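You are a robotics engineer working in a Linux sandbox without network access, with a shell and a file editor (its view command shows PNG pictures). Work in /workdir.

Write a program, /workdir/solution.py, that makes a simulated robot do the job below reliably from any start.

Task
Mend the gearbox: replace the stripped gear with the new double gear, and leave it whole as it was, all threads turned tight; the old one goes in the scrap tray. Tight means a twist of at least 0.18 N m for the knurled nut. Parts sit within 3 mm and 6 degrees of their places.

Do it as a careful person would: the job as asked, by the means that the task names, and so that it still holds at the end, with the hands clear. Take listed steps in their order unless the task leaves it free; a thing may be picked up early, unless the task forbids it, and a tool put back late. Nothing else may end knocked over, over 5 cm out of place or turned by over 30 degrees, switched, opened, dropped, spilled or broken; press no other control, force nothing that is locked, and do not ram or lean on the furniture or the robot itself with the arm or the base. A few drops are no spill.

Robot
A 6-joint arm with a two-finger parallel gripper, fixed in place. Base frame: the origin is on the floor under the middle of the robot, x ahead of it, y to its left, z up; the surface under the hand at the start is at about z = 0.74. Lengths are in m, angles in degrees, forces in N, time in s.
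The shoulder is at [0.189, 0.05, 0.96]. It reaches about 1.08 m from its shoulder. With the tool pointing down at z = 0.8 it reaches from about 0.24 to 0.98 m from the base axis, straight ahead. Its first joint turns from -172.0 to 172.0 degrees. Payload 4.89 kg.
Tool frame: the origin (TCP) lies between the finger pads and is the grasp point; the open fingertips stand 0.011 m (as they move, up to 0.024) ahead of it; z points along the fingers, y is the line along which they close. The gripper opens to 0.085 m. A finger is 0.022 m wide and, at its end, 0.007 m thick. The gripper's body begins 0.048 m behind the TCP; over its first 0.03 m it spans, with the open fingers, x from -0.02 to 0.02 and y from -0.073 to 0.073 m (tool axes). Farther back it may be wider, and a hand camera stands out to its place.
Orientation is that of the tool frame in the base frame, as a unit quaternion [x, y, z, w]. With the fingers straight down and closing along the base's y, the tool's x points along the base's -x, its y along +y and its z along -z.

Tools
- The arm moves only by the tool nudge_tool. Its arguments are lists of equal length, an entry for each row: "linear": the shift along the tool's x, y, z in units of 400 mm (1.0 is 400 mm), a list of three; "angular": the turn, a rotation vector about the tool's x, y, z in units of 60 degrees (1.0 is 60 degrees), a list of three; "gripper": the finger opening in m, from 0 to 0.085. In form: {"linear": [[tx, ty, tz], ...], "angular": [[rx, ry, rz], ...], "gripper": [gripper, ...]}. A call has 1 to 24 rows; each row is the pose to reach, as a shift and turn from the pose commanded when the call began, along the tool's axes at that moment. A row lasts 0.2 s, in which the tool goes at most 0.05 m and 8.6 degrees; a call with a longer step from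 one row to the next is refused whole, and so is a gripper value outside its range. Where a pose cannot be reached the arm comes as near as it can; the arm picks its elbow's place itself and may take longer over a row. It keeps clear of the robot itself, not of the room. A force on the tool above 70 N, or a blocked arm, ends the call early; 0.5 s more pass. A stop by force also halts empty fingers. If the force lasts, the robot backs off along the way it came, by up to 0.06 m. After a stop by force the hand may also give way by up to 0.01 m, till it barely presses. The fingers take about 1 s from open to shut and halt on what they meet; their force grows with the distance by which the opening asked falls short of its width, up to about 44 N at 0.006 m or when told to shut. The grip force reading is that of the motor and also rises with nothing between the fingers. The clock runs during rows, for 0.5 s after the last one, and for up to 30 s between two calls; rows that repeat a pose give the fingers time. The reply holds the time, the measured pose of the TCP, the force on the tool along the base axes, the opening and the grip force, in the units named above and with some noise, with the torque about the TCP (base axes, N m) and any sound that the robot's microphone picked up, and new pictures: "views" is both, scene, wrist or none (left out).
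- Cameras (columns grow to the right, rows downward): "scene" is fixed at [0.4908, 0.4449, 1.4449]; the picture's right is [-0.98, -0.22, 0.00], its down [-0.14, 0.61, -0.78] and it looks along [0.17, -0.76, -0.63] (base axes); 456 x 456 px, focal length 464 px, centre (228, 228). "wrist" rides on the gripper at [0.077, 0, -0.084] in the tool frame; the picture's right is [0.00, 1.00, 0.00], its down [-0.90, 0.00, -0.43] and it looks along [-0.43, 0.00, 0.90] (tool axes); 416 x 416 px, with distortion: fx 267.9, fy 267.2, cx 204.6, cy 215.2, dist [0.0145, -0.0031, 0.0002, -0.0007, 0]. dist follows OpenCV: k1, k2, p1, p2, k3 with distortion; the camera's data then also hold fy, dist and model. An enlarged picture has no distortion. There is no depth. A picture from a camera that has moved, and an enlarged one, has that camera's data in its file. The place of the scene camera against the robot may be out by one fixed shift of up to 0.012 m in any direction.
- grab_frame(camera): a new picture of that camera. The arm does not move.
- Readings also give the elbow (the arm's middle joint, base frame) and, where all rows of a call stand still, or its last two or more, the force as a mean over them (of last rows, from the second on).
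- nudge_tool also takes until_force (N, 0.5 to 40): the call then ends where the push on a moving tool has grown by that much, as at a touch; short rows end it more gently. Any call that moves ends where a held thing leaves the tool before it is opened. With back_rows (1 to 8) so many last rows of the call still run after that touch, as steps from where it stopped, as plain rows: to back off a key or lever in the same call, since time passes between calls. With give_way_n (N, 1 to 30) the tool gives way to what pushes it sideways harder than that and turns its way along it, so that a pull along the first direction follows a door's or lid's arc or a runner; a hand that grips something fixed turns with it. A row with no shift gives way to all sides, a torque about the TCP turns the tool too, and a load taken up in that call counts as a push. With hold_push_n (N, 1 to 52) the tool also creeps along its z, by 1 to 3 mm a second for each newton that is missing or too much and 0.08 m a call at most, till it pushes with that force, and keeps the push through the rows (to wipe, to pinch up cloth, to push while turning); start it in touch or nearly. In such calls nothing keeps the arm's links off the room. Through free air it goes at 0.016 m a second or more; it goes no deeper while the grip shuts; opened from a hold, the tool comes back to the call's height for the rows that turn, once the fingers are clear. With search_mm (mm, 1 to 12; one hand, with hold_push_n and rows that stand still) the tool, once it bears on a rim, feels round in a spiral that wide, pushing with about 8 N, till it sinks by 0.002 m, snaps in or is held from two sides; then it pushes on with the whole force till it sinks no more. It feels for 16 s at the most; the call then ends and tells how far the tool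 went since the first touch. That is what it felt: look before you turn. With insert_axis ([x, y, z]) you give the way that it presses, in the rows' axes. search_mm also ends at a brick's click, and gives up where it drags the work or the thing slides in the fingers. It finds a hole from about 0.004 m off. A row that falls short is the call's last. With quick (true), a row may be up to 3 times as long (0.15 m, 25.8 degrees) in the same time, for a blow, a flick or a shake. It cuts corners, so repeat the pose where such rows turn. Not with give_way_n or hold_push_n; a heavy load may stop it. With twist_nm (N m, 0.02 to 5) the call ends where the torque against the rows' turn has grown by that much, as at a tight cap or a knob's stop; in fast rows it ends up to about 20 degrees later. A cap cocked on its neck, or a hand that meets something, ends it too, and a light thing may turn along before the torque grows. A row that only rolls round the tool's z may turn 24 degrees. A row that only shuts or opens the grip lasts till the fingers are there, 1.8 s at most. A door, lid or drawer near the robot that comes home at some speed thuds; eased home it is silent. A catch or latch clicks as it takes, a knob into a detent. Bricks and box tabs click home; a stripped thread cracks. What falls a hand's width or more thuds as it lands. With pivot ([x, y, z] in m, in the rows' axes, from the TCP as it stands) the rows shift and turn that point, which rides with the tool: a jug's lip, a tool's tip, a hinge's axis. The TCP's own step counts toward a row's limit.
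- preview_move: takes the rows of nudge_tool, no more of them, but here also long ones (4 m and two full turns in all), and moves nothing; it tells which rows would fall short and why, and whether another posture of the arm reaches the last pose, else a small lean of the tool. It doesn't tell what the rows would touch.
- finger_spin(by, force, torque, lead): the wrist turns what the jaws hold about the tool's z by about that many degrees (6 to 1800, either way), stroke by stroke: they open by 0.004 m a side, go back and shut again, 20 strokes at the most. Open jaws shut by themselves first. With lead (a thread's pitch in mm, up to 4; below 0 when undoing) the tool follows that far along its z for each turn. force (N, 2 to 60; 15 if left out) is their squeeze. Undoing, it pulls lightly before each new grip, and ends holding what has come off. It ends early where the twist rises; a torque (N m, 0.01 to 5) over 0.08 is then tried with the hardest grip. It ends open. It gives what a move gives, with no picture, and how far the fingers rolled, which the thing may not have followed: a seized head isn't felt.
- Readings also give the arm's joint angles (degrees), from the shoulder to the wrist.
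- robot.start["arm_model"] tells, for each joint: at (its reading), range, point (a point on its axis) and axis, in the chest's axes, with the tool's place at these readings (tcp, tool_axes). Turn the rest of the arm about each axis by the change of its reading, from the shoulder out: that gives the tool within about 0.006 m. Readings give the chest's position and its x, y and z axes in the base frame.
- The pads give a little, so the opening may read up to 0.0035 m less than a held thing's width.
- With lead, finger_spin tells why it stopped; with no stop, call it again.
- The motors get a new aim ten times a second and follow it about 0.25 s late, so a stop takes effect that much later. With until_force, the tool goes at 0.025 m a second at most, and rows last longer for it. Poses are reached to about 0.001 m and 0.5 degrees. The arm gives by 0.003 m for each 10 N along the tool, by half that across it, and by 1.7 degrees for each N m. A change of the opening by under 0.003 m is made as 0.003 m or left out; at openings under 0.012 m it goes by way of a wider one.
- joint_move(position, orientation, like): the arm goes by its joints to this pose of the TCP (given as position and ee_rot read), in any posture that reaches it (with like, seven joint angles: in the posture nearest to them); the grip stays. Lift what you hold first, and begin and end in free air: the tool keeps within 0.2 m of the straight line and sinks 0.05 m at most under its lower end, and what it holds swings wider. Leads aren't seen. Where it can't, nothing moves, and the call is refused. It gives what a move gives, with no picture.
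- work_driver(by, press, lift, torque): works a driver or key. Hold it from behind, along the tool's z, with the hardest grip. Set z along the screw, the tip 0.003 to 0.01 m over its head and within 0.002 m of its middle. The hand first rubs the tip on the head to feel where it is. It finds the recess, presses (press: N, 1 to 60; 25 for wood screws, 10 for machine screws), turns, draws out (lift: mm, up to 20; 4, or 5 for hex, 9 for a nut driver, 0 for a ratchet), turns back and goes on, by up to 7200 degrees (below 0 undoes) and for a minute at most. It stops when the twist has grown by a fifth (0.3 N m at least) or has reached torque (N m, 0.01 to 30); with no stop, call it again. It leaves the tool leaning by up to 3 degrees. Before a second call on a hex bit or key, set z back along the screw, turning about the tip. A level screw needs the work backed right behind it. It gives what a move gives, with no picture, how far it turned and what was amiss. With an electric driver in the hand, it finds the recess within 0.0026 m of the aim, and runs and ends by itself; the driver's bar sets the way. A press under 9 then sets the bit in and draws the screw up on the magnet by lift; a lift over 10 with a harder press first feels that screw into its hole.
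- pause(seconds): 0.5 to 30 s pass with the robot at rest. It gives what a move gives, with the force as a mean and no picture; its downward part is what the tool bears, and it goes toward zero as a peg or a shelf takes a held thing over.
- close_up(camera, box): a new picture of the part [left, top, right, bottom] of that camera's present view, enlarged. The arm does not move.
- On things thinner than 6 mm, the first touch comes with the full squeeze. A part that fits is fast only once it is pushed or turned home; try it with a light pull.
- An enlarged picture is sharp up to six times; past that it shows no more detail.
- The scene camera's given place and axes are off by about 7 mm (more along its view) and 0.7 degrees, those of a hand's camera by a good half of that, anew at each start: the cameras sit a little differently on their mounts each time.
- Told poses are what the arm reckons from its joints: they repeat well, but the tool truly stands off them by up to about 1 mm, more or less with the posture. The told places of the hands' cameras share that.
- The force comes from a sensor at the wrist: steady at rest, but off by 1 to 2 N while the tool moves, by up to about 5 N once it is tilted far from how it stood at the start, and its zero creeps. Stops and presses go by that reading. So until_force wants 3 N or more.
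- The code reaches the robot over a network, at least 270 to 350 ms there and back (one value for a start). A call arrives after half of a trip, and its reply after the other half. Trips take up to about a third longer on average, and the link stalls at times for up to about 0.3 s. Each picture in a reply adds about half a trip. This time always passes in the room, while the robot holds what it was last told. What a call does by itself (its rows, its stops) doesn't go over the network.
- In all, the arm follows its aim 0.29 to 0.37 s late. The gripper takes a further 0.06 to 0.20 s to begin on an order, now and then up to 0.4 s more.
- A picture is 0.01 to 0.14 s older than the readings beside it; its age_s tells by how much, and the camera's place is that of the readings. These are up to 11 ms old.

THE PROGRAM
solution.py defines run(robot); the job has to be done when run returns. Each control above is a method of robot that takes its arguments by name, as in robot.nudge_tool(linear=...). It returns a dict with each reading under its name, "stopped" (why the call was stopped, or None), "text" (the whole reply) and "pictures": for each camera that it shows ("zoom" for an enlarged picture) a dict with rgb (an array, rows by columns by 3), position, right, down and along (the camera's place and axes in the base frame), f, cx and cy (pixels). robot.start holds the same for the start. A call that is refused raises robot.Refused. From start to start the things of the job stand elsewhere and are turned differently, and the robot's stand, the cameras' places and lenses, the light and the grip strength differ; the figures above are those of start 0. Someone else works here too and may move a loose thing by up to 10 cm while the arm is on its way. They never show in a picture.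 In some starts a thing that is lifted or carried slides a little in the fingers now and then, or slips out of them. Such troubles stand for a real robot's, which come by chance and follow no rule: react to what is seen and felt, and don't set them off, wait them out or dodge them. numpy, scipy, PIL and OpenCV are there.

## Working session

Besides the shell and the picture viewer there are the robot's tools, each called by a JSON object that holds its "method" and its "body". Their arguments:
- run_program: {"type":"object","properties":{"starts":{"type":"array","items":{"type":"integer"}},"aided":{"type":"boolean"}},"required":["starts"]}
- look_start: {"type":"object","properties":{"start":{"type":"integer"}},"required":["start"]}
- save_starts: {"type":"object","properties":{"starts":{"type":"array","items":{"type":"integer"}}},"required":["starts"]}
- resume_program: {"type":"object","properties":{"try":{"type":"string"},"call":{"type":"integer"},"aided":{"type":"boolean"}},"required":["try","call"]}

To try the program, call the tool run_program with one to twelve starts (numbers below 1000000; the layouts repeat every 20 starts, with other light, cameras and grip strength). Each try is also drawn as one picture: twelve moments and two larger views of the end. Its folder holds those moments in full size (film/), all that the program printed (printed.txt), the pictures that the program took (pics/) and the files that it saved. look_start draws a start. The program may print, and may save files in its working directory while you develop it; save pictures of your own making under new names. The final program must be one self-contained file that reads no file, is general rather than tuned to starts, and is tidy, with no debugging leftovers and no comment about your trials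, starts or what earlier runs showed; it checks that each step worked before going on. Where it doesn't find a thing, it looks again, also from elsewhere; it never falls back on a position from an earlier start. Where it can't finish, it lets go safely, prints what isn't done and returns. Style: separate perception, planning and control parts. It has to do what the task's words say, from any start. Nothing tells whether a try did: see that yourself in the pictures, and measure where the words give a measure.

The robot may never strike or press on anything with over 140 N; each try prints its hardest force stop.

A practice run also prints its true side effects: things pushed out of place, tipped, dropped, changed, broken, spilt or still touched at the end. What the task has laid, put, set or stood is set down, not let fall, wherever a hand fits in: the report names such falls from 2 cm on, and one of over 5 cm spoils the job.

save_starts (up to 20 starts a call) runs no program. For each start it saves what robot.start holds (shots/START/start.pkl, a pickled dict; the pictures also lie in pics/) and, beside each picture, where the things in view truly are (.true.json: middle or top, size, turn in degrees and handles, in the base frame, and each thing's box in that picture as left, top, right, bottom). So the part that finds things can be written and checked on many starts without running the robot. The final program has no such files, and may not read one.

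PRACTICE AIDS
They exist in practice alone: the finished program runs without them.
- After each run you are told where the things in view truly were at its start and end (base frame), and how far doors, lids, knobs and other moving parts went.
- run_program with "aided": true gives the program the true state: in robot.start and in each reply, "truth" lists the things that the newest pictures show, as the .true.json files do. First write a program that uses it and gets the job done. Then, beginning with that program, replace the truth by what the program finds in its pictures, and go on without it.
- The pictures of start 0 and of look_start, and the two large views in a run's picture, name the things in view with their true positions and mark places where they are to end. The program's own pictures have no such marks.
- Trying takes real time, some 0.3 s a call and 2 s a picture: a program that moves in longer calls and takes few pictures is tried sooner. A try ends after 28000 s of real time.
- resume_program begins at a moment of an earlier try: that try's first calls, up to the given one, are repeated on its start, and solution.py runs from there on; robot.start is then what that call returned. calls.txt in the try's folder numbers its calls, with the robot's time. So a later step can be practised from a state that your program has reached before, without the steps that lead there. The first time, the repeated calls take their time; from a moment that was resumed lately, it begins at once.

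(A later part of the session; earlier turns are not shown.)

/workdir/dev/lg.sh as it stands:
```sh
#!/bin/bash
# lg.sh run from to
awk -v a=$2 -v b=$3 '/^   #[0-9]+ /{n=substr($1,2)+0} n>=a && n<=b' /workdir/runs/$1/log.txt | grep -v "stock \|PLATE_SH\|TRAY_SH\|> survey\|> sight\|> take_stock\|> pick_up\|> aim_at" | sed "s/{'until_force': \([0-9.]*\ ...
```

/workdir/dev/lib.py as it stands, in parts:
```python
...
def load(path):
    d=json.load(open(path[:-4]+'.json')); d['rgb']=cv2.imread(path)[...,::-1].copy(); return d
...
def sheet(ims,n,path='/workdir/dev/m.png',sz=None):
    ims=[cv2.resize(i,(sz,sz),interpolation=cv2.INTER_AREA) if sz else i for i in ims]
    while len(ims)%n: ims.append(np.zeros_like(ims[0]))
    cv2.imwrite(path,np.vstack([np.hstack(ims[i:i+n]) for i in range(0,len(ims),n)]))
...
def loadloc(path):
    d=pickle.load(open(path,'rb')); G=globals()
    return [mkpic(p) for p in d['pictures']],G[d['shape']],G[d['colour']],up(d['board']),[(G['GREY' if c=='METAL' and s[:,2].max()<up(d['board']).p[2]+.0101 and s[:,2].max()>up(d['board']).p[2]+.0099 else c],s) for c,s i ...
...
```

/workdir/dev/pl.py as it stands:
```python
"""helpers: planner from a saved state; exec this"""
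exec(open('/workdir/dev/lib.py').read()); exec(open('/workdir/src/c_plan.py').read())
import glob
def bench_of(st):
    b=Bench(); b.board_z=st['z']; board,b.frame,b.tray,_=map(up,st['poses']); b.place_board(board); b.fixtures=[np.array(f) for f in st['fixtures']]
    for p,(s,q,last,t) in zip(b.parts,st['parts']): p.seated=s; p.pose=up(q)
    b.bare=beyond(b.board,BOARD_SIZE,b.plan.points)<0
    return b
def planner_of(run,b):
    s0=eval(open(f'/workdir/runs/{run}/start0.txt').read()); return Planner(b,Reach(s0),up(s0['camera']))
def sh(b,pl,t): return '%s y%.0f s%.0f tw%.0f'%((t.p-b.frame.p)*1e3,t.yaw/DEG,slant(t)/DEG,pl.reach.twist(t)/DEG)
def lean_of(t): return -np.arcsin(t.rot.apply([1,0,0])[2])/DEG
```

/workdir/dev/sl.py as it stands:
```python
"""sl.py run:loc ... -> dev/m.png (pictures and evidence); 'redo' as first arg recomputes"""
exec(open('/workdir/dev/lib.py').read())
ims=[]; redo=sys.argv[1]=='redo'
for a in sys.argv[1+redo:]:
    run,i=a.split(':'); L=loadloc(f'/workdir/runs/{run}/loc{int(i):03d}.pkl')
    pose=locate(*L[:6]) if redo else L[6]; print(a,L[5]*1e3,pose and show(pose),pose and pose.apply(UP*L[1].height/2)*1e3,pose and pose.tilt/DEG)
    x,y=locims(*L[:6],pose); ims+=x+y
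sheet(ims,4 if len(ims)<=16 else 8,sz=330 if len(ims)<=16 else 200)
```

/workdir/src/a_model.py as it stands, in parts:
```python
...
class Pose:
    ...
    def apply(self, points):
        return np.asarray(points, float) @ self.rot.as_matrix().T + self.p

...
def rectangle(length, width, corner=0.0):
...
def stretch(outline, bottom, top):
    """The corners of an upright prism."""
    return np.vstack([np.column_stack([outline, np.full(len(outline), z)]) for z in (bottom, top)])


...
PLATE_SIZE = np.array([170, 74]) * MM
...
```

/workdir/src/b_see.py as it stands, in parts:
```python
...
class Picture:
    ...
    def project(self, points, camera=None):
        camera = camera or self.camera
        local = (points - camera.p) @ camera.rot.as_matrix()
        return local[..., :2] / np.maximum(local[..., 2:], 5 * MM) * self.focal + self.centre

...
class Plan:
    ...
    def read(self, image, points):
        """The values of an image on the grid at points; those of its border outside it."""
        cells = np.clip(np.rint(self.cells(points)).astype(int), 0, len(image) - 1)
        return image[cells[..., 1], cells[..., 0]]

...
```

{"method": "run_program", "body": {"starts": [1,2,6,8,5,17,18,19,12,3,4,13], "aided": true}}

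```text
start 1: the program ran to its end; ended at 1358 s after 292 calls; force stops 0; side effects: none; picture: runs/017_start1/film.png
truly, at the start (base frame, m): double gear middle [0.458, -0.804, 0.76], turned -54.0 degrees; output gear middle [0.435, -0.583, 0.811], turned -90.0 degrees; bearing bridge middle [0.435, -0.55, 0.814], turned -90.0 degrees; knurled nut middle [0.435, -0.477, 0.825], turned -90.0 degrees; knurled nut middle [0.435, -0.623, 0.825], turned -90.0 degrees; stripped gear middle [0.435, -0.546, 0.798], turned -90.0 degrees; scrap tray top [0.46, -0.345, 0.754], turned -90.0 degrees
truly, at the end (base frame, m): double gear middle [0.434, -0.547, 0.798], turned -131.0 degrees; output gear middle [0.435, -0.583, 0.811], turned 175.0 degrees; bearing bridge middle [0.435, -0.55, 0.814], turned -90.0 degrees; knurled nut middle [0.435, -0.477, 0.825], turned 89.0 degrees; knurled nut middle [0.435, -0.623, 0.825], turned 158.0 degrees; stripped gear middle [0.461, -0.345, 0.764], turned -126.0 degrees; scrap tray top [0.46, -0.345, 0.754], turned -90.0 degrees; motor pinion middle [0.435, -0.51, 0.791], turned to 0.0 degrees (shut 0.0, open 360.0); gearbox frame middle [0.435, -0.55, 0.788], turned -90.0 degrees; gearbox project board middle [0.445, -0.55, 0.749], turned -90.0 degrees; scrap tray middle [0.46, -0.345, 0.763], turned -90.0 degrees
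truly, parts that move: motor pinion turns from 0 (shut) to 360 (open) degrees: 0 at the start, 0 to 0 on the way, 0 at the end
#165 TORTURE drop bearing bridge from 74 mm rel [ 52. 112.]
#165 Setback: the part has left the fingers.
#214 TORTURE drop knurled nut from 90 mm rel [-74.  93.]
#214 Setback: the part has left the fingers.
real 1452 calls 292 t 1358.3

start 2: the program ran to its end; ended at 1201 s after 358 calls; force stops 0; side effects: none; picture: runs/017_start2/film.png
truly, at the start (base frame, m): double gear middle [0.683, -0.711, 0.76], turned -56.0 degrees; output gear middle [0.635, -0.533, 0.811], turned -90.0 degrees; bearing bridge middle [0.635, -0.5, 0.814], turned -90.0 degrees; knurled nut middle [0.635, -0.427, 0.825], turned -90.0 degrees; knurled nut middle [0.635, -0.573, 0.825], turned -90.0 degrees; stripped gear middle [0.635, -0.496, 0.798], turned -90.0 degrees; scrap tray top [0.66, -0.295, 0.754], turned -90.0 degrees; scrap tray middle [0.66, -0.295, 0.763], turned -90.0 degrees; motor pinion middle [0.635, -0.46, 0.791], turned to 0.0 degrees (shut 0.0, open 360.0); gearbox frame middle [0.635, -0.5, 0.788], turned -90.0 degrees; gearbox project board middle [0.645, -0.5, 0.749], turned -90.0 degrees; control knob middle [0.741, 0.037, 0.752], turned -90.0 degrees; fuse middle [0.795, 0.028, 0.753], turned -90.0 degrees; gearbox leaflet middle [0.957, -0.22, 0.873], turned -89.0 degrees
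truly, at the end (base frame, m): double gear middle [0.635, -0.496, 0.798], turned -132.0 degrees; output gear middle [0.635, -0.532, 0.811], turned 23.0 degrees; bearing bridge middle [0.707, -0.667, 0.754], turned -138.0 degrees; knurled nut middle [0.726, -0.416, 0.757], turned -91.0 degrees; knurled nut middle [0.726, -0.568, 0.757], turned -36.0 degrees; stripped gear middle [0.66, -0.295, 0.764], turned -126.0 degrees; scrap tray top [0.66, -0.295, 0.754], turned -90.0 degrees; gearbox frame middle [0.635, -0.5, 0.788], turned -90.0 degrees; motor pinion middle [0.635, -0.46, 0.791], turned to -0.0 degrees (shut 0.0, open 360.0); gearbox project board middle [0.645, -0.5, 0.749], turned -90.0 degrees; blue cloth middle [0.896, -0.813, 0.761], its own corners [[0.929, -0.789, 0.775], [0.904, -0.854, 0.741], [0.949, -0.773, 0.778], [0.912, -0.729, 0.741]], 24% lying open; hand towel middle [0.927, -0.592, 0.757], its own corners [[0.989, -0.569, 0.743], [1.02, -0.714, 0.744], [0.956, -0.597, 0.774], [0.885, -0.446, 0.743]], 39% lying open; scrap tray middle [0.66, -0.295, 0.763], turned -90.0 degrees
truly, parts that move: motor pinion turns from 0 (shut) to 360 (open) degrees: 0 at the start, 0 to 0 on the way, -0 at the end
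#69 TORTURE drop bearing bridge from 91 mm rel [ 16. 110.]
#69 Setback: the part has left the fingers.
#189 TORTURE drop bearing bridge from 90 mm rel [111. -20.]
#189 Setback: the part has left the fingers.
#203 Setback: the bearing bridge lay where the hand could not grip it.
#217 Setback: the bearing bridge lay where the hand could not grip it.
#231 Setback: the bearing bridge lay where the hand could not grip it.
#245 Setback: the bearing bridge lay where the hand could not grip it.
#259 Setback: the bearing bridge lay where the hand could not grip it.
#273 Setback: the bearing bridge lay where the hand could not grip it.
#287 Setback: the bearing bridge lay where the hand could not grip it.
#301 Setback: the bearing bridge lay where the hand could not grip it.
#315 Setback: the bearing bridge lay where the hand could not grip it.
#329 Setback: the bearing bridge lay where the hand could not grip it.
#343 Setback: the bearing bridge lay where the hand could not grip it.
#357 Stopped: too many attempts have failed. Not done: fit the bridge; fit and tighten the first nut; fit and tighten the second nut; leave the stripped gear in the scrap tray.
real 1240 calls 358 t 1201.2

start 6: the program ran to its end; ended at 1615 s after 383 calls; force stops 0; side effects: none; picture: runs/017_start6/film.png
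truly, at the start (base frame, m): double gear middle [0.622, -0.724, 0.76], turned -80.0 degrees; output gear middle [0.635, -0.583, 0.811], turned -90.0 degrees; bearing bridge middle [0.635, -0.55, 0.814], turned -90.0 degrees; knurled nut middle [0.635, -0.477, 0.825], turned -90.0 degrees; knurled nut middle [0.635, -0.623, 0.825], turned -90.0 degrees; stripped gear middle [0.635, -0.546, 0.798], turned -90.0 degrees; scrap tray top [0.66, -0.345, 0.754], turned -90.0 degrees; motor pinion middle [0.635, -0.51, 0.791], turned to 0.0 degrees (shut 0.0, open 360.0); gearbox frame middle [0.635, -0.55, 0.788], turned -90.0 degrees
truly, at the end (base frame, m): double gear middle [0.635, -0.546, 0.798], turned 160.0 degrees; output gear middle [0.635, -0.583, 0.811], turned 174.0 degrees; bearing bridge middle [0.634, -0.55, 0.814], turned -90.0 degrees; knurled nut middle [0.634, -0.477, 0.825], turned -133.0 degrees; knurled nut middle [0.635, -0.623, 0.825], turned 42.0 degrees; stripped gear middle [0.661, -0.345, 0.764], turned -125.0 degrees; scrap tray top [0.66, -0.345, 0.754], turned -90.0 degrees; gearbox frame middle [0.634, -0.55, 0.788], turned -90.0 degrees; gearbox project board middle [0.645, -0.55, 0.749], turned -90.0 degrees; scrap tray middle [0.66, -0.345, 0.763], turned -90.0 degrees
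truly, parts that move: motor pinion turns from 0 (shut) to 360 (open) degrees: 0 at the start, -0.1 to 0 on the way, -0.1 at the end
#37 TORTURE drop knurled nut from 60 mm rel [34. 93.]
#37 Setback: the part has left the fingers.
#74 Setback: the part has left the fingers.
#84 TORTURE drop bearing bridge from 72 mm rel [-0.  1.]
#84 Setback: the part has left the fingers.
#109 TORTURE drop output gear from 75 mm rel [33.  0.]
#109 Setback: the part has left the fingers.
#239 TORTURE drop knurled nut from 57 mm rel [-72.  94.]
#239 Setback: the part has left the fingers.
real 1644 calls 383 t 1615.2

start 8: the program ran to its end; ended at 1529 s after 336 calls; force stops 0; side effects: none; picture: runs/017_start8/film.png
truly, at the start (base frame, m): double gear middle [0.715, -0.778, 0.76], turned -22.0 degrees; output gear middle [0.635, -0.583, 0.811], turned -90.0 degrees; bearing bridge middle [0.635, -0.55, 0.814], turned -90.0 degrees; knurled nut middle [0.635, -0.477, 0.825], turned -90.0 degrees; knurled nut middle [0.635, -0.623, 0.825], turned -90.0 degrees; stripped gear middle [0.635, -0.546, 0.798], turned -90.0 degrees; scrap tray top [0.614, -0.385, 0.754], turned 84.0 degrees
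truly, at the end (base frame, m): double gear middle [0.634, -0.546, 0.798], turned -90.0 degrees; output gear middle [0.634, -0.582, 0.811], turned -173.0 degrees; bearing bridge middle [0.634, -0.549, 0.814], turned -90.0 degrees; knurled nut middle [0.634, -0.477, 0.825], turned -23.0 degrees; knurled nut middle [0.634, -0.623, 0.825], turned -31.0 degrees; stripped gear middle [0.612, -0.387, 0.764], turned -126.0 degrees; scrap tray top [0.614, -0.385, 0.754], turned 84.0 degrees; motor pinion middle [0.634, -0.51, 0.791], turned to 0.1 degrees (shut 0.0, open 360.0); gearbox frame middle [0.634, -0.55, 0.788], turned -90.0 degrees; gearbox project board middle [0.645, -0.55, 0.749], turned -90.0 degrees; scrap tray middle [0.614, -0.385, 0.763], turned 84.0 degrees
truly, parts that move: motor pinion turns from 0 (shut) to 360 (open) degrees: 0 at the start, 0 to 0.1 on the way, 0.1 at the end
#71 TORTURE drop bearing bridge from 94 mm rel [ 15. 112.]
#71 Setback: the part has left the fingers.
#90 TORTURE drop output gear from 70 mm rel [33. -0.]
#90 Setback: the part has left the fingers.
#186 TORTURE drop output gear from 46 mm rel [33.  1.]
#186 Setback: the part has left the fingers.
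#201 TORTURE drop bearing bridge from 20 mm rel [53. 96.]
#201 Setback: the part has left the fingers.
real 1626 calls 336 t 1529.3

start 5: the program ran to its end; ended at 1521 s after 342 calls; force stops 0; side effects: none; picture: runs/017_start5/film.png
truly, at the start (base frame, m): double gear middle [0.55, -0.819, 0.76], turned -90.0 degrees; output gear middle [0.535, -0.583, 0.811], turned -90.0 degrees; bearing bridge middle [0.535, -0.55, 0.814], turned -90.0 degrees; knurled nut middle [0.535, -0.477, 0.825], turned -90.0 degrees; knurled nut middle [0.535, -0.623, 0.825], turned -90.0 degrees; stripped gear middle [0.535, -0.546, 0.798], turned -90.0 degrees; scrap tray top [0.49, -0.388, 0.754], turned 95.0 degrees
truly, at the end (base frame, m): double gear middle [0.536, -0.546, 0.798], turned 132.0 degrees; output gear middle [0.536, -0.583, 0.811], turned -147.0 degrees; bearing bridge middle [0.536, -0.55, 0.814], turned -90.0 degrees; knurled nut middle [0.535, -0.477, 0.825], turned 158.0 degrees; knurled nut middle [0.536, -0.623, 0.825], turned 149.0 degrees; stripped gear middle [0.489, -0.389, 0.764], turned -125.0 degrees; scrap tray top [0.49, -0.388, 0.754], turned 95.0 degrees; motor pinion middle [0.535, -0.51, 0.791], turned to -0.0 degrees (shut 0.0, open 360.0); gearbox frame middle [0.536, -0.55, 0.788], turned -90.0 degrees; gearbox project board middle [0.545, -0.55, 0.749], turned -90.0 degrees; scrap tray middle [0.49, -0.388, 0.763], turned 95.0 degrees
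truly, parts that move: motor pinion turns from 0 (shut) to 360 (open) degrees: 0 at the start, 0 to 0 on the way, -0 at the end
#53 TORTURE drop knurled nut from 90 mm rel [-75.  75.]
#53 Setback: the part has left the fingers.
#88 TORTURE drop bearing bridge from 67 mm rel [-0. -0.]
#88 Setback: the part has left the fingers.
#116 TORTURE drop output gear from 70 mm rel [104. -87.]
#116 Setback: the part has left the fingers.
#136 TORTURE drop stripped gear from 60 mm rel [-3.  0.]
#136 Setback: the part has left the fingers.
#167 Setback: the part has left the fingers.
real 1595 calls 342 t 1520.5

start 17: the program ran to its end; ended at 1415 s after 306 calls; force stops 0; side effects: none; picture: runs/017_start17/film.png
truly, at the start (base frame, m): double gear middle [0.533, -0.642, 0.76], turned 95.0 degrees; output gear middle [0.485, -0.433, 0.811], turned -90.0 degrees; bearing bridge middle [0.485, -0.4, 0.814], turned -90.0 degrees; knurled nut middle [0.485, -0.327, 0.825], turned -90.0 degrees; knurled nut middle [0.485, -0.473, 0.825], turned -90.0 degrees; stripped gear middle [0.485, -0.396, 0.798], turned -90.0 degrees; scrap tray top [0.51, -0.195, 0.754], turned -90.0 degrees; motor pinion middle [0.485, -0.36, 0.791], turned to 0.0 degrees (shut 0.0, open 360.0); gearbox frame middle [0.485, -0.4, 0.788], turned -90.0 degrees; scrap tray middle [0.51, -0.195, 0.763], turned -90.0 degrees; gearbox project board middle [0.495, -0.4, 0.749], turned -90.0 degrees
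truly, at the end (base frame, m): double gear middle [0.484, -0.395, 0.798], turned 21.0 degrees; output gear middle [0.484, -0.432, 0.811], turned -174.0 degrees; bearing bridge middle [0.484, -0.399, 0.814], turned -90.0 degrees; knurled nut middle [0.484, -0.326, 0.825], turned -146.0 degrees; knurled nut middle [0.485, -0.472, 0.825], turned 131.0 degrees; stripped gear middle [0.512, -0.194, 0.764], turned -125.0 degrees; scrap tray top [0.51, -0.195, 0.754], turned -90.0 degrees; gearbox frame middle [0.484, -0.399, 0.788], turned -90.0 degrees; gearbox project board middle [0.495, -0.4, 0.749], turned -90.0 degrees; scrap tray middle [0.51, -0.195, 0.763], turned -90.0 degrees
truly, parts that move: motor pinion turns from 0 (shut) to 360 (open) degrees: 0 at the start, 0 to 0 on the way, 0 at the end
#83 TORTURE drop output gear from 58 mm rel [33. -0.]
#83 Setback: the part has left the fingers.
#205 TORTURE drop knurled nut from 75 mm rel [-74.  -0.]
#205 Setback: the part has left the fingers.
#258 TORTURE drop knurled nut from 57 mm rel [126.  75.]
#258 Setback: the part has left the fingers.
real 1490 calls 306 t 1415.1

start 18: the program ran to its end; ended at 1314 s after 273 calls; force stops 0; side effects: none; picture: runs/017_start18/film.png
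truly, at the start (base frame, m): double gear middle [0.475, -0.572, 0.76], turned 103.0 degrees; output gear middle [0.485, -0.433, 0.811], turned -90.0 degrees; bearing bridge middle [0.485, -0.4, 0.814], turned -90.0 degrees; knurled nut middle [0.485, -0.327, 0.825], turned -90.0 degrees; knurled nut middle [0.485, -0.473, 0.825], turned -90.0 degrees; stripped gear middle [0.485, -0.396, 0.798], turned -90.0 degrees; scrap tray top [0.51, -0.195, 0.754], turned -90.0 degrees
truly, at the end (base frame, m): double gear middle [0.485, -0.396, 0.798], turned 21.0 degrees; output gear middle [0.485, -0.432, 0.811], turned -174.0 degrees; bearing bridge middle [0.484, -0.4, 0.814], turned -90.0 degrees; knurled nut middle [0.485, -0.327, 0.825], turned -62.0 degrees; knurled nut middle [0.484, -0.473, 0.825], turned -77.0 degrees; stripped gear middle [0.51, -0.195, 0.764], turned -126.0 degrees; scrap tray top [0.51, -0.195, 0.754], turned -90.0 degrees; gearbox frame middle [0.484, -0.4, 0.788], turned -90.0 degrees; gearbox project board middle [0.495, -0.4, 0.749], turned -90.0 degrees; scrap tray middle [0.51, -0.195, 0.763], turned -90.0 degrees
truly, parts that move: motor pinion turns from 0 (shut) to 360 (open) degrees: 0 at the start, 0 to 0 on the way, 0 at the end
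#36 TORTURE drop knurled nut from 89 mm rel [112.  57.]
#36 Setback: the part has left the fingers.
#59 TORTURE drop knurled nut from 90 mm rel [-74.  51.]
#59 Setback: the part has left the fingers.
#80 TORTURE drop knurled nut from 90 mm rel [-65. 103.]
#80 Setback: the part has left the fingers.
#203 TORTURE drop bearing bridge from 74 mm rel [1. 1.]
#203 Setback: the part has left the fingers.
real 1360 calls 273 t 1313.4

start 19: the program ran to its end; ended at 1274 s after 238 calls; force stops 0; side effects: none; picture: runs/017_start19/film.png
truly, at the start (base frame, m): double gear middle [0.554, -0.694, 0.76], turned 123.0 degrees; output gear middle [0.435, -0.583, 0.811], turned -90.0 degrees; bearing bridge middle [0.435, -0.55, 0.814], turned -90.0 degrees; knurled nut middle [0.435, -0.477, 0.825], turned -90.0 degrees; knurled nut middle [0.435, -0.623, 0.825], turned -90.0 degrees; stripped gear middle [0.435, -0.546, 0.798], turned -90.0 degrees; scrap tray top [0.46, -0.345, 0.754], turned -90.0 degrees; motor pinion middle [0.435, -0.51, 0.791], turned to 0.0 degrees (shut 0.0, open 360.0); gearbox frame middle [0.435, -0.55, 0.788], turned -90.0 degrees; gearbox project board middle [0.445, -0.55, 0.749], turned -90.0 degrees; scrap tray middle [0.46, -0.345, 0.763], turned -90.0 degrees
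truly, at the end (base frame, m): double gear middle [0.436, -0.546, 0.798], turned 49.0 degrees; output gear middle [0.435, -0.582, 0.811], turned 175.0 degrees; bearing bridge middle [0.435, -0.55, 0.814], turned -90.0 degrees; knurled nut middle [0.436, -0.477, 0.825], turned -23.0 degrees; knurled nut middle [0.435, -0.623, 0.825], turned 180.0 degrees; stripped gear middle [0.462, -0.344, 0.764], turned -125.0 degrees; scrap tray top [0.46, -0.345, 0.754], turned -90.0 degrees; motor pinion middle [0.435, -0.51, 0.791], turned to 0.0 degrees (shut 0.0, open 360.0); gearbox frame middle [0.435, -0.55, 0.788], turned -90.0 degrees; gearbox project board middle [0.445, -0.55, 0.749], turned -90.0 degrees; scrap tray middle [0.46, -0.345, 0.763], turned -90.0 degrees
truly, parts that move: motor pinion turns from 0 (shut) to 360 (open) degrees: 0 at the start, 0 to 0 on the way, 0 at the end
real 1364 calls 238 t 1273.7

start 12: the program ran to its end; ended at 1839 s after 490 calls; force stops 0; side effects: none; picture: runs/017_start12/film.png
truly, at the start (base frame, m): double gear middle [0.573, -0.6, 0.76], turned -71.0 degrees; output gear middle [0.635, -0.433, 0.811], turned -90.0 degrees; bearing bridge middle [0.635, -0.4, 0.814], turned -90.0 degrees; knurled nut middle [0.635, -0.327, 0.825], turned -90.0 degrees; knurled nut middle [0.635, -0.473, 0.825], turned -90.0 degrees; stripped gear middle [0.635, -0.396, 0.798], turned -90.0 degrees; scrap tray top [0.66, -0.195, 0.754], turned -90.0 degrees; motor pinion middle [0.635, -0.36, 0.791], turned to 0.0 degrees (shut 0.0, open 360.0); gearbox frame middle [0.635, -0.4, 0.788], turned -90.0 degrees; scrap tray middle [0.66, -0.195, 0.763], turned -90.0 degrees; gearbox project board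 middle [0.645, -0.4, 0.749], turned -90.0 degrees
truly, at the end (base frame, m): double gear middle [0.635, -0.396, 0.798], turned -159.0 degrees; output gear middle [0.635, -0.432, 0.811], turned -174.0 degrees; bearing bridge middle [0.635, -0.399, 0.814], turned -90.0 degrees; knurled nut middle [0.635, -0.326, 0.825], turned 158.0 degrees; knurled nut middle [0.635, -0.472, 0.825], turned -149.0 degrees; stripped gear middle [0.663, -0.193, 0.764], turned -126.0 degrees; scrap tray top [0.66, -0.195, 0.754], turned -90.0 degrees; motor pinion middle [0.635, -0.359, 0.791], turned to -0.0 degrees (shut 0.0, open 360.0); gearbox frame middle [0.635, -0.399, 0.788], turned -90.0 degrees; gearbox project board middle [0.645, -0.4, 0.749], turned -90.0 degrees; scrap tray middle [0.66, -0.195, 0.763], turned -90.0 degrees
truly, parts that move: motor pinion turns from 0 (shut) to 360 (open) degrees: 0 at the start, 0 to 0 on the way, -0 at the end
#67 TORTURE drop bearing bridge from 72 mm rel [ 1. -0.]
#67 Setback: the part has left the fingers.
#173 TORTURE drop bearing bridge from 92 mm rel [11. 35.]
#173 Setback: the part has left the fingers.
#201 Setback: the bearing bridge lay where the hand could not grip it.
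#222 Setback: the bearing bridge lay where the hand could not grip it.
#242 Setback: the bearing bridge lay where the hand could not grip it.
#262 Setback: the bearing bridge lay where the hand could not grip it.
#288 Setback: the bearing bridge lay where the hand could not grip it.
#344 Setback: the bearing bridge did not come into the grip.
#364 Setback: the bearing bridge lay where the hand could not grip it.
#392 TORTURE drop bearing bridge from 91 mm rel [ 20. 126.]
#392 Setback: the part has left the fingers.
#425 TORTURE drop bearing bridge from 62 mm rel [ 1. -0.]
#425 Setback: the part has left the fingers.
real 1775 calls 490 t 1839.0

start 3: the program ran to its end; ended at 1582 s after 370 calls; force stops 0; side effects: none; picture: runs/017_start3/film.png
truly, at the start (base frame, m): double gear middle [0.724, -0.556, 0.76], turned -151.0 degrees; output gear middle [0.635, -0.433, 0.811], turned -90.0 degrees; bearing bridge middle [0.635, -0.4, 0.814], turned -90.0 degrees; knurled nut middle [0.635, -0.327, 0.825], turned -90.0 degrees; knurled nut middle [0.635, -0.473, 0.825], turned -90.0 degrees; stripped gear middle [0.635, -0.396, 0.798], turned -90.0 degrees; scrap tray top [0.66, -0.195, 0.754], turned -90.0 degrees; control knob middle [0.741, 0.137, 0.752], turned -90.0 degrees; control knob middle [0.741, 0.193, 0.752], turned -90.0 degrees; scrap tray middle [0.66, -0.195, 0.763], turned -90.0 degrees; fuse middle [0.795, 0.128, 0.753], turned -90.0 degrees; relay middle [0.807, 0.193, 0.761], turned -75.0 degrees; fuse middle [0.837, 0.128, 0.753], turned -90.0 degrees
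truly, at the end (base frame, m): double gear middle [0.635, -0.396, 0.798], turned 7.0 degrees; output gear middle [0.635, -0.432, 0.811], turned 52.0 degrees; bearing bridge middle [0.635, -0.399, 0.814], turned -90.0 degrees; knurled nut middle [0.635, -0.327, 0.825], turned 68.0 degrees; knurled nut middle [0.635, -0.473, 0.825], turned 179.0 degrees; stripped gear middle [0.66, -0.194, 0.764], turned -126.0 degrees; scrap tray top [0.66, -0.195, 0.754], turned -90.0 degrees; motor pinion middle [0.635, -0.36, 0.791], turned to 0.0 degrees (shut 0.0, open 360.0); gearbox frame middle [0.635, -0.4, 0.788], turned -90.0 degrees; gearbox project board middle [0.645, -0.4, 0.749], turned -90.0 degrees; scrap tray middle [0.66, -0.195, 0.763], turned -90.0 degrees
truly, parts that move: motor pinion turns from 0 (shut) to 360 (open) degrees: 0 at the start, 0 to 0 on the way, 0 at the end
#69 TORTURE drop bearing bridge from 93 mm rel [ 33. 103.]
#69 Setback: the part has left the fingers.
#126 TORTURE drop new double gear from 90 mm rel [77. 45.]
#126 Setback: the part has left the fingers.
#155 TORTURE drop new double gear from 30 mm rel [-1.  1.]
#155 Setback: the part has left the fingers.
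#156 Setback: the arm did not get where it was sent (stopped in row 3: the held thing left the tool; the commanded pose is now the measured one).
#187 Setback: the bearing bridge lay where the hand could not grip it.
#292 TORTURE drop knurled nut from 22 mm rel [-76.  93.]
#292 Setback: the part has left the fingers.
real 1600 calls 370 t 1582.0

start 4: the program ran to its end; ended at 1396 s after 309 calls; force stops 0; side effects: none; picture: runs/017_start4/film.png
truly, at the start (base frame, m): double gear middle [0.63, -0.648, 0.76], turned 14.0 degrees; output gear middle [0.635, -0.433, 0.811], turned -90.0 degrees; bearing bridge middle [0.635, -0.4, 0.814], turned -90.0 degrees; knurled nut middle [0.635, -0.327, 0.825], turned -90.0 degrees; knurled nut middle [0.635, -0.473, 0.825], turned -90.0 degrees; stripped gear middle [0.635, -0.396, 0.798], turned -90.0 degrees; scrap tray top [0.66, -0.195, 0.754], turned -90.0 degrees
truly, at the end (base frame, m): double gear middle [0.635, -0.396, 0.798], turned -62.0 degrees; output gear middle [0.635, -0.432, 0.811], turned -31.0 degrees; bearing bridge middle [0.635, -0.4, 0.814], turned -90.0 degrees; knurled nut middle [0.635, -0.327, 0.825], turned 157.0 degrees; knurled nut middle [0.635, -0.473, 0.825], turned 180.0 degrees; stripped gear middle [0.66, -0.194, 0.764], turned -126.0 degrees; scrap tray top [0.66, -0.195, 0.754], turned -90.0 degrees; motor pinion middle [0.635, -0.36, 0.791], turned to 0.0 degrees (shut 0.0, open 360.0); gearbox frame middle [0.635, -0.4, 0.788], turned -90.0 degrees; gearbox project board middle [0.645, -0.4, 0.749], turned -90.0 degrees; scrap tray middle [0.66, -0.195, 0.763], turned -90.0 degrees
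truly, parts that move: motor pinion turns from 0 (shut) to 360 (open) degrees: 0 at the start, 0 to 0 on the way, 0 at the end
#68 Setback: the part has left the fingers.
#81 TORTURE drop bearing bridge from 59 mm rel [ 33. 120.]
#81 Setback: the part has left the fingers.
#162 TORTURE drop output gear from 57 mm rel [113. -88.]
#162 Setback: the part has left the fingers.
#187 TORTURE drop output gear from 90 mm rel [ 90. -63.]
#187 Setback: the part has left the fingers.
real 1455 calls 309 t 1395.8

start 13: the program ran to its end; ended at 1334 s after 389 calls; force stops 0; side effects: none; picture: runs/017_start13/film.png
truly, at the start (base frame, m): double gear middle [0.555, -0.647, 0.761], turned 3.0 degrees; output gear middle [0.635, -0.483, 0.811], turned -90.0 degrees; bearing bridge middle [0.635, -0.45, 0.814], turned -90.0 degrees; knurled nut middle [0.635, -0.377, 0.825], turned -90.0 degrees; knurled nut middle [0.635, -0.523, 0.825], turned -90.0 degrees; stripped gear middle [0.635, -0.446, 0.798], turned -90.0 degrees; scrap tray top [0.66, -0.245, 0.754], turned -90.0 degrees
truly, at the end (base frame, m): double gear middle [0.635, -0.446, 0.798], turned -90.0 degrees; output gear middle [0.635, -0.482, 0.811], turned 173.0 degrees; bearing bridge middle [0.69, -0.484, 0.754], turned -96.0 degrees; knurled nut middle [0.736, -0.366, 0.757], turned -93.0 degrees; knurled nut middle [0.72, -0.557, 0.757], turned -60.0 degrees; stripped gear middle [0.662, -0.244, 0.764], turned -126.0 degrees; scrap tray top [0.66, -0.245, 0.754], turned -90.0 degrees; gearbox frame middle [0.635, -0.45, 0.788], turned -90.0 degrees; motor pinion middle [0.635, -0.41, 0.791], turned to 0.0 degrees (shut 0.0, open 360.0); gearbox project board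 middle [0.645, -0.45, 0.749], turned -90.0 degrees; hand towel middle [0.927, -0.542, 0.757], its own corners [[0.989, -0.519, 0.743], [1.02, -0.664, 0.744], [0.956, -0.547, 0.774], [0.885, -0.396, 0.743]], 39% lying open; blue cloth middle [0.896, -0.763, 0.761], its own corners [[0.929, -0.739, 0.775], [0.904, -0.804, 0.741], [0.949, -0.723, 0.778], [0.912, -0.679, 0.741]], 24% lying open; scrap tray middle [0.66, -0.245, 0.763], turned -90.0 degrees
truly, parts that move: motor pinion turns from 0 (shut) to 360 (open) degrees: -0 at the start, -0 to -0 on the way, 0 at the end
#165 TORTURE drop bearing bridge from 91 mm rel [ 0. -0.]
#165 Setback: the part has left the fingers.
#184 Setback: the bearing bridge lay where the hand could not grip it.
#204 Setback: the bearing bridge lay where the hand could not grip it.
#224 Setback: the bearing bridge lay where the hand could not grip it.
#244 Setback: the bearing bridge lay where the hand could not grip it.
#260 Setback: the bearing bridge lay where the hand could not grip it.
#276 Setback: the bearing bridge lay where the hand could not grip it.
#292 Setback: the bearing bridge lay where the hand could not grip it.
#312 Setback: the bearing bridge lay where the hand could not grip it.
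#332 Setback: the bearing bridge lay where the hand could not grip it.
#352 Setback: the bearing bridge lay where the hand could not grip it.
#372 Setback: the bearing bridge lay where the hand could not grip it.
#388 Stopped: too many attempts have failed. Not done: fit the bridge; fit and tighten the first nut; fit and tighten the second nut; leave the stripped gear in the scrap tray.
real 1316 calls 389 t 1333.5
```

```bash
cd /workdir && dev/lg.sh 017_start2 189 205 200 | grep -v "^ #"; echo ----; dev/lg.sh 017_start13 165 390 200 | grep "loc[0-9]\|TRUE bear\|shove\|u4.5\|Setb" ; echo ---; dev/lg.sh 017_start12 173 392 200 | grep "loc[0-9]\|TRUE bear\|shove\|u4.5\|Setb\|grasp"
```

```text
 TRUE bearing bridge (0.707, -0.667, 0.754) -138.0 180 
 TRUE knurled nut (0.726, -0.568, 0.757) -36.0 0 
TORTURE drop bearing bridge from 90 mm rel [111. -20.]
Setback: the part has left the fingers.
 > find bearing bridge
 > is_home bearing bridge
 fit34 #193 BRIDGE_SHAPE ANY_SHADE q0.30 [ 638.36 -500.78 810.13] yaw -86.99 tilt 0.0 to 0 | d [ 5.23 -1.75 0. ]
 = False
 > inspect bearing bridge 
 loc2 #203 BRIDGE_SHAPE near [ 700.19 -668.58 760.13] -> [ 705.98 -666.47 750.64] yaw 42.00 tilt 4.5 to -48 mid [ 706.19 -666.7 754.63] (2.0 s)
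 = True
 > put_on bearing bridge
 > shove bearing bridge
Setback: the bearing bridge lay where the hand could not grip it.
----
 TRUE bearing bridge (0.693, -0.445, 0.756) -97.0 1 
Setback: the part has left the fingers.
 loc1 #180 BRIDGE_SHAPE near [ 633.41 -446.12 800.43] -> [ 692.13 -445.73 756.42] yaw 83.25 tilt 24.8 to -7 mid [ 693.79 -445.93 760.05] (2.5 s)
 > shove bearing bridge
 #183 t810 u4.5 -> [ 694.1 -434. 787.9] yaw173.5 s0 F[ 1.4 0.5 -0.2] o13.1 
Setback: the bearing bridge lay where the hand could not grip it.
 loc2 #200 BRIDGE_SHAPE near [ 632.83 -445.37 800.43] -> [ 692.16 -446.51 755.57] yaw 83.25 tilt 21.0 to -7 mid [ 693.58 -446.68 759.3 ] (2.1 s)
 > shove bearing bridge
 #203 t862 u4.5 -> [ 697.3 -483.2 785.8] yaw173.3 s0 F[ 0.7 -0.3 0. ] o13.1 
Setback: the bearing bridge lay where the hand could not grip it.
 loc3 #220 BRIDGE_SHAPE near [ 696.3 -434.92 760.43] -> [ 693.29 -446.29 753.48] yaw 82.50 tilt 13.5 to 172 mid [ 692.36 -446.17 757.37] (3.1 s)
 > shove bearing bridge
 #223 t917 u4.5 -> [ 694.4 -490.5 782.6] yaw172.4 s0 F[ 1.1 -0.8 0.1] o12.5 
 TRUE bearing bridge (0.694, -0.441, 0.754) -97.0 0 rel [ 7. 49. 29.]
Setback: the bearing bridge lay where the hand could not grip it.
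 loc4 #240 BRIDGE_SHAPE near [ 696.95 -431.06 760.43] -> [ 693.24 -442.73 751.39] yaw 82.50 tilt 6.0 to 172 mid [ 692.82 -442.68 755.37] (2.9 s)
 > shove bearing bridge
 #243 t968 u4.5 -> [ 706.7 -342.7 776.9] yaw172.4 s0 F[0.6 0.3 0.1] o13.1 stopped in row 4: FORCE
 TRUE bearing bridge (0.694, -0.442, 0.754) -97.0 0 
Setback: the bearing bridge lay where the hand could not grip it.
 loc5 #260 BRIDGE_SHAPE near [ 696.69 -431.31 760.43] -> [ 693.46 -443. 751.59] yaw 82.50 tilt 7.5 to 172 mid [ 692.94 -442.93 755.55] (2.7 s)
 > shove bearing bridge
Setback: the bearing bridge lay where the hand could not grip it.
 loc6 #276 BRIDGE_SHAPE near [ 696.53 -431.3 760.43] -> [ 693.4 -443.76 751.98] yaw 82.50 tilt 9.0 to 172 mid [ 692.78 -443.67 755.93] (2.2 s)
 > shove bearing bridge
Setback: the bearing bridge lay where the hand could not grip it.
 loc7 #292 BRIDGE_SHAPE near [ 696.6 -431.89 760.43] -> [ 693.37 -443.2 751.96] yaw 82.50 tilt 7.5 to 172 mid [ 692.85 -443.14 755.93] (2.6 s)
 > shove bearing bridge
Setback: the bearing bridge lay where the hand could not grip it.
 loc8 #308 BRIDGE_SHAPE near [ 696.27 -432.62 760.43] -> [ 693.14 -443.95 751.98] yaw 82.50 tilt 9.0 to 172 mid [ 692.52 -443.87 755.93] (2.6 s)
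 > shove bearing bridge
 #311 t1143 u4.5 -> [ 702.6 -368.7 776.8] yaw172.3 s0 F[1.5 2. 2.5] o13.1 
 TRUE bearing bridge (0.692, -0.466, 0.754) -96.0 0 
Setback: the bearing bridge lay where the hand could not grip it.
 loc9 #328 BRIDGE_SHAPE near [ 695.67 -457.03 760.43] -> [ 691.59 -466.07 751.33] yaw 84.00 tilt 6.0 to 174 mid [ 691.17 -466.03 755.3 ] (2.3 s)
 > shove bearing bridge
 #331 t1196 u4.5 -> [ 700.5 -378.9 776.8] yaw173.7 s0 F[ 1.1 -0.9 -0.4] o13.1 stopped in row 7: FORCE
 TRUE bearing bridge (0.691, -0.48, 0.754) -96.0 0 
Setback: the bearing bridge lay where the hand could not grip it.
 loc10 #348 BRIDGE_SHAPE near [ 693.32 -474.96 760.43] -> [ 690.97 -480.95 750.43] yaw 84.00 tilt 1.5 to -6 mid [ 691.07 -480.96 754.43] (2.4 s)
 > shove bearing bridge
 #351 t1247 u4.5 -> [ 701.6 -383.9 776.7] yaw174.0 s0 F[ 0.9 -0.5 -0.3] o13.1 stopped in row 5: FORCE
 TRUE bearing bridge (0.69, -0.484, 0.754) -96.0 0 
Setback: the bearing bridge lay where the hand could not grip it.
 loc11 #368 BRIDGE_SHAPE near [ 692.86 -480.26 760.43] -> [ 690.28 -484.43 751.2 ] yaw 84.00 tilt 6.0 to 174 mid [ 689.86 -484.38 755.18] (2.6 s)
 > shove bearing bridge
 #371 t1297 u4.5 -> [ 701.2 -383.6 776.4] yaw173.9 s0 F[ 1.5 -0.8 0.2] o13.1 stopped in row 4: FORCE
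Setback: the bearing bridge lay where the hand could not grip it.
 loc12 #388 BRIDGE_SHAPE near [ 692.8 -480.58 760.43] -> [ 691.21 -485.21 754.12] yaw 84.00 tilt 18.0 to 174 mid [ 689.98 -485.08 757.93] (2.3 s)
---
 TRUE bearing bridge (0.711, -0.42, 0.754) -89.0 0 
Setback: the part has left the fingers.
 loc1 #188 BRIDGE_SHAPE near [ 630.63 -403.46 800.53] -> None mid None (2.2 s)
 loc2 #197 BRIDGE_SHAPE near [ 711.02 -418.77 760.53] -> [ 712.81 -421.38 754.22] yaw 90.75 tilt 18.0 to -179 mid [ 711.58 -421.39 758.03] (2.5 s)
 > shove bearing bridge
 #200 t852 u4.5 -> [ 703.5 -401.5 783.7] yaw-179.5 s0 F[-0.1 0.7 -0.3] o12.8 
Setback: the bearing bridge lay where the hand could not grip it.
 loc3 #217 BRIDGE_SHAPE near [ 710.94 -418.8 760.53] -> [ 712.04 -420.11 751.09] yaw 90.75 tilt 2.2 to -179 mid [ 711.88 -420.11 755.09] (2.5 s)
 > shove bearing bridge
 #221 t907 u4.5 -> [ 726.2 -419.7 776.7] yaw90.6 s0 F[ 0.8 -0.1 -0.7] o13.6 stopped in row 8: FORCE
 TRUE bearing bridge (0.694, -0.42, 0.754) -89.0 0 rel [ 0. -32. 23.]
Setback: the bearing bridge lay where the hand could not grip it.
 loc4 #238 BRIDGE_SHAPE near [ 696.48 -420.38 760.53] -> [ 695.64 -420.57 750.34] yaw 90.75 tilt 1.5 to -179 mid [ 695.54 -420.57 754.34] (2.2 s)
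 > shove bearing bridge
 #241 t958 u4.5 -> [ 702.2 -352.4 776.7] yaw-179.3 s0 F[-0.5 0.4 -0.4] o13.2 stopped in row 12: FORCE
 TRUE bearing bridge (0.692, -0.454, 0.754) -91.0 0 
Setback: the bearing bridge lay where the hand could not grip it.
 loc5 #258 BRIDGE_SHAPE near [ 696.61 -461.05 760.53] -> [ 693.58 -454.68 750.72] yaw 89.25 tilt 2.2 to 179 mid [ 693.42 -454.68 754.72] (2.3 s)
 > shove bearing bridge
 #261 t1009 u4.5 -> [ 684.5 -530.3 776.9] yaw179.4 s0 F[ 0.4 -0.8 -0.3] o12.8 
 TRUE bearing bridge (0.691, -0.432, 0.754) -90.0 0 
Setback: the bearing bridge lay where the hand could not grip it.
 loc6 #280 BRIDGE_SHAPE near [ 694.63 -432.49 760.53] -> [ 692.38 -432.49 750.72] yaw 90.00 tilt 0.0 to 0 mid [ 692.38 -432.49 754.72] (2.2 s)
 > shove bearing bridge
 #287 t1076 u4.5 -> [ 701.1 -384.2 776.7] yaw179.4 s0 F[-0.8 -0.2 0.1] o12.8 stopped in row 16: FORCE
 TRUE bearing bridge (0.691, -0.485, 0.754) -90.0 0 
Setback: the bearing bridge lay where the hand could not grip it.
 loc7 #304 BRIDGE_SHAPE near [ 693.42 -488.69 760.53] -> [ 692.16 -485.13 751.09] yaw 90.00 tilt 0.7 to 180 mid [ 692.11 -485.13 755.09] (1.8 s)
 grasp [ 692.19 -502.45 776.66] yaw 89.56 tilt 180.0 to -0 slant 0 w 28 [ 17. -0. -26.13] yaw -180.00 tilt 0.0 to 0
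 TRUE bearing bridge (0.692, -0.485, 0.754) -90.0 0 rel [18. -0. 23.]
 TRUE bearing bridge (0.692, -0.485, 0.779) -90.0 0 rel [17. -0. 23.]
 TRUE bearing bridge (0.692, -0.485, 0.844) -90.0 1 rel [17. -0. 23.]
 TRUE bearing bridge (0.749, -0.428, 0.844) -60.0 0 rel [17. 0. 23.]
 TRUE bearing bridge (0.749, -0.427, 0.795) -60.0 0 rel [18. 0. 23.]
 TRUE bearing bridge (0.749, -0.427, 0.766) -60.0 0 rel [17. 0. 23.]
 TRUE bearing bridge (0.749, -0.427, 0.754) -60.0 0 rel [17. 0. 23.]
 loc8 #337 BRIDGE_SHAPE near [ 746.96 -423. 760.53] -> [ 750.41 -426.76 752.66] yaw 120.00 tilt 10.5 to -150 mid [ 749.78 -427.13 756.59] (2.2 s)
 grasp [ 746.28 -429.15 778.35] yaw 120.00 tilt 169.5 to 30 slant 10 w 28 [ 0. -0. -26.13] yaw 0.00 tilt 0.0 to 0
 TRUE bearing bridge (0.761, -0.42, 0.754) -59.0 0 rel [ 1. 13. 30.]
Setback: the bearing bridge did not come into the grip.
 loc9 #360 BRIDGE_SHAPE near [ 756.5 -412.59 760.53] -> [ 759.23 -413.21 753.28] yaw 120.75 tilt 14.2 to -149 mid [ 758.38 -413.71 757.15] (2.9 s)
 > shove bearing bridge
 #363 t1259 u4.5 -> [ 797.9 -479. 783. ] yaw-149.3 s0 F[ 1.8 -0.1 0.4] o13.2 
Setback: the bearing bridge lay where the hand could not grip it.
 loc10 #380 BRIDGE_SHAPE near [ 756.74 -412.7 760.53] -> [ 762.54 -421.02 751.4 ] yaw 120.75 tilt 1.1 to 76 mid [ 762.55 -420.95 755.4 ] (2.6 s)
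 grasp [ 762.18 -420.16 775.16] yaw 120.77 tilt 180.0 to 31 slant 0 w 28 [ 0. -0. -24.63] yaw -180.00 tilt 0.0 to 0
 TRUE bearing bridge (0.761, -0.419, 0.754) -59.0 0 rel [ 1. -0. 21.]
 TRUE bearing bridge (0.762, -0.419, 0.779) -59.0 0 rel [ 0. 1. 21.]
 TRUE bearing bridge (0.762, -0.419, 0.778) -59.0 0 rel [ 0. 1. 22.]
Setback: the part has left the fingers.
```

```bash
cd /workdir && python3 dev/sl.py 017_start12:2 017_start12:5 017_start13:3 017_start12:8
```

```text
017_start12:2 [ 711.02 -418.77  760.53] [ 712.81 -421.38  754.22] yaw 90.75 tilt [-17.7   -0.23] [ 711.58 -421.39  758.03] 17.999999999999986
017_start12:5 [ 696.61 -461.05  760.53] [ 693.58 -454.68  750.72] yaw 89.25 tilt [-2.25  0.03] [ 693.42 -454.68  754.72] 2.2499999999998876
017_start13:3 [ 696.3  -434.92  760.43] [ 693.29 -446.29  753.48] yaw 82.50 tilt [-13.26   1.75] [ 692.36 -446.17  757.37] 13.499999999999984
017_start12:8 [ 746.96 -423.    760.53] [ 750.41 -426.76  752.66] yaw 120.00 tilt [-9.04 -5.22] [ 749.78 -427.13  756.59] 10.499999999999956
```

View /workdir/dev/m.png

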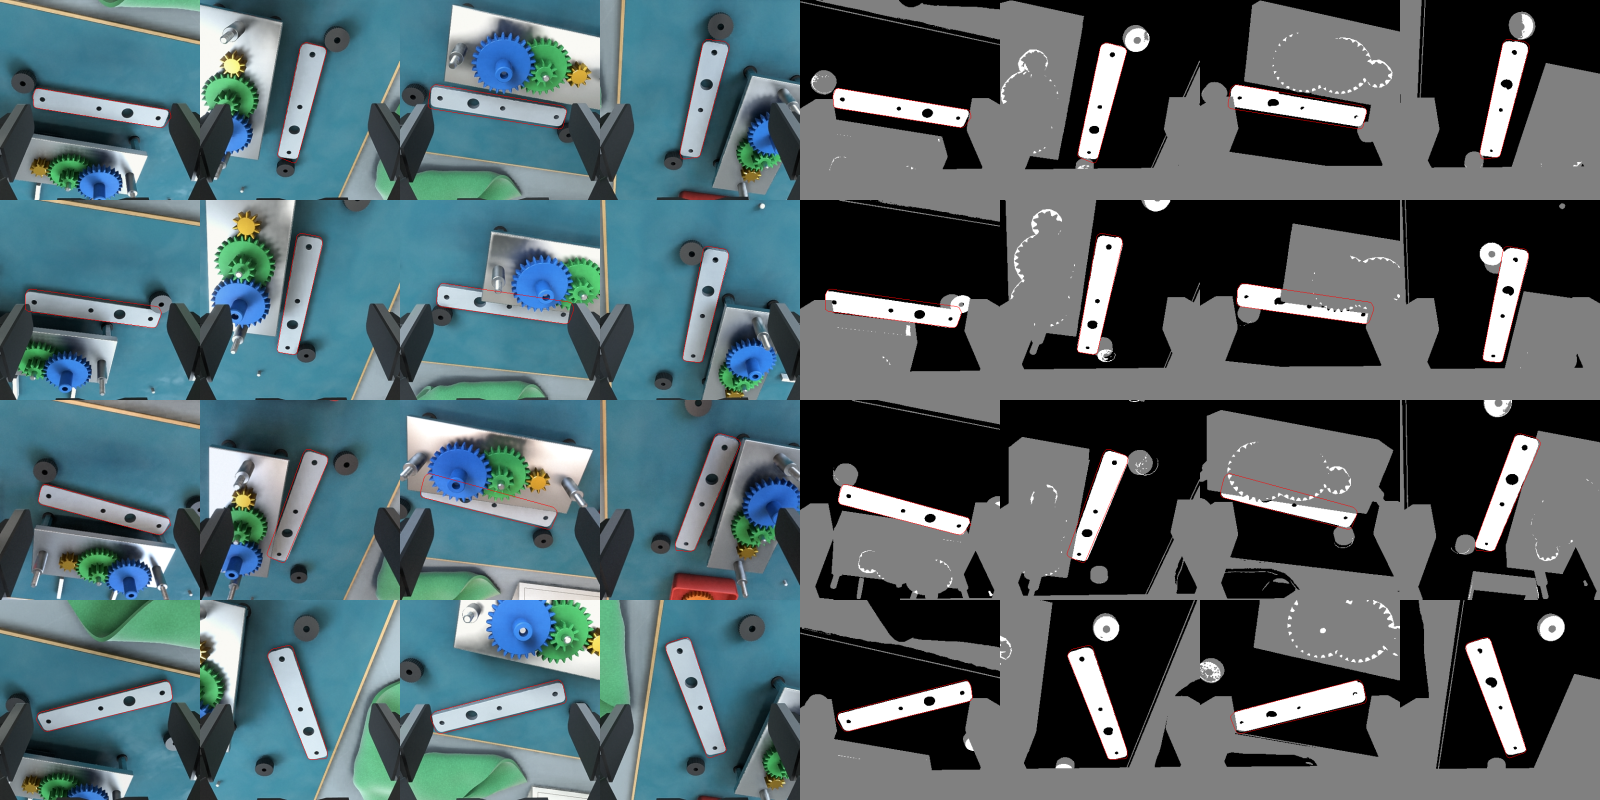

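```bash
cd /workdir && python3 - <<'EOF'
exec(open('/workdir/dev/pl.py').read())
ims=[]
for run,i,k in (('017_start12',5,0),('017_start12',5,3),('017_start13',3,1),('017_start13',3,0),('017_start12',2,3),('017_start12',8,0)):
    f=f'/workdir/runs/{run}/loc{i:03d}.pkl'; L=loadloc(f); b=bench_of(pickle.load(open(f,'rb'))['state']); p=L[0][k]
    im=cv2.resize(p.rgb.clip(0,255).astype(np.uint8)[...,::-1],None,fx=3,fy=3,interpolation=cv2.INTER_CUBIC)
    im=(255*(im/255.)**.6).astype(np.uint8)
    u=(p.project(b.frame.apply(stretch(rectangle(*PLATE_SIZE),-.035,-.035)[:4]))+.5)*3
    cv2.polylines(im,[u.astype(np.int32)],True,(0,0,255),1)
    c=np.clip(u.mean(0),350,im.shape[0]-350).astype(int); ims.append(im[c[1]-350:c[1]+350,c[0]-350:c[0]+350])
sheet(ims,3,sz=520)
EOF
```

```text
(no output)
```

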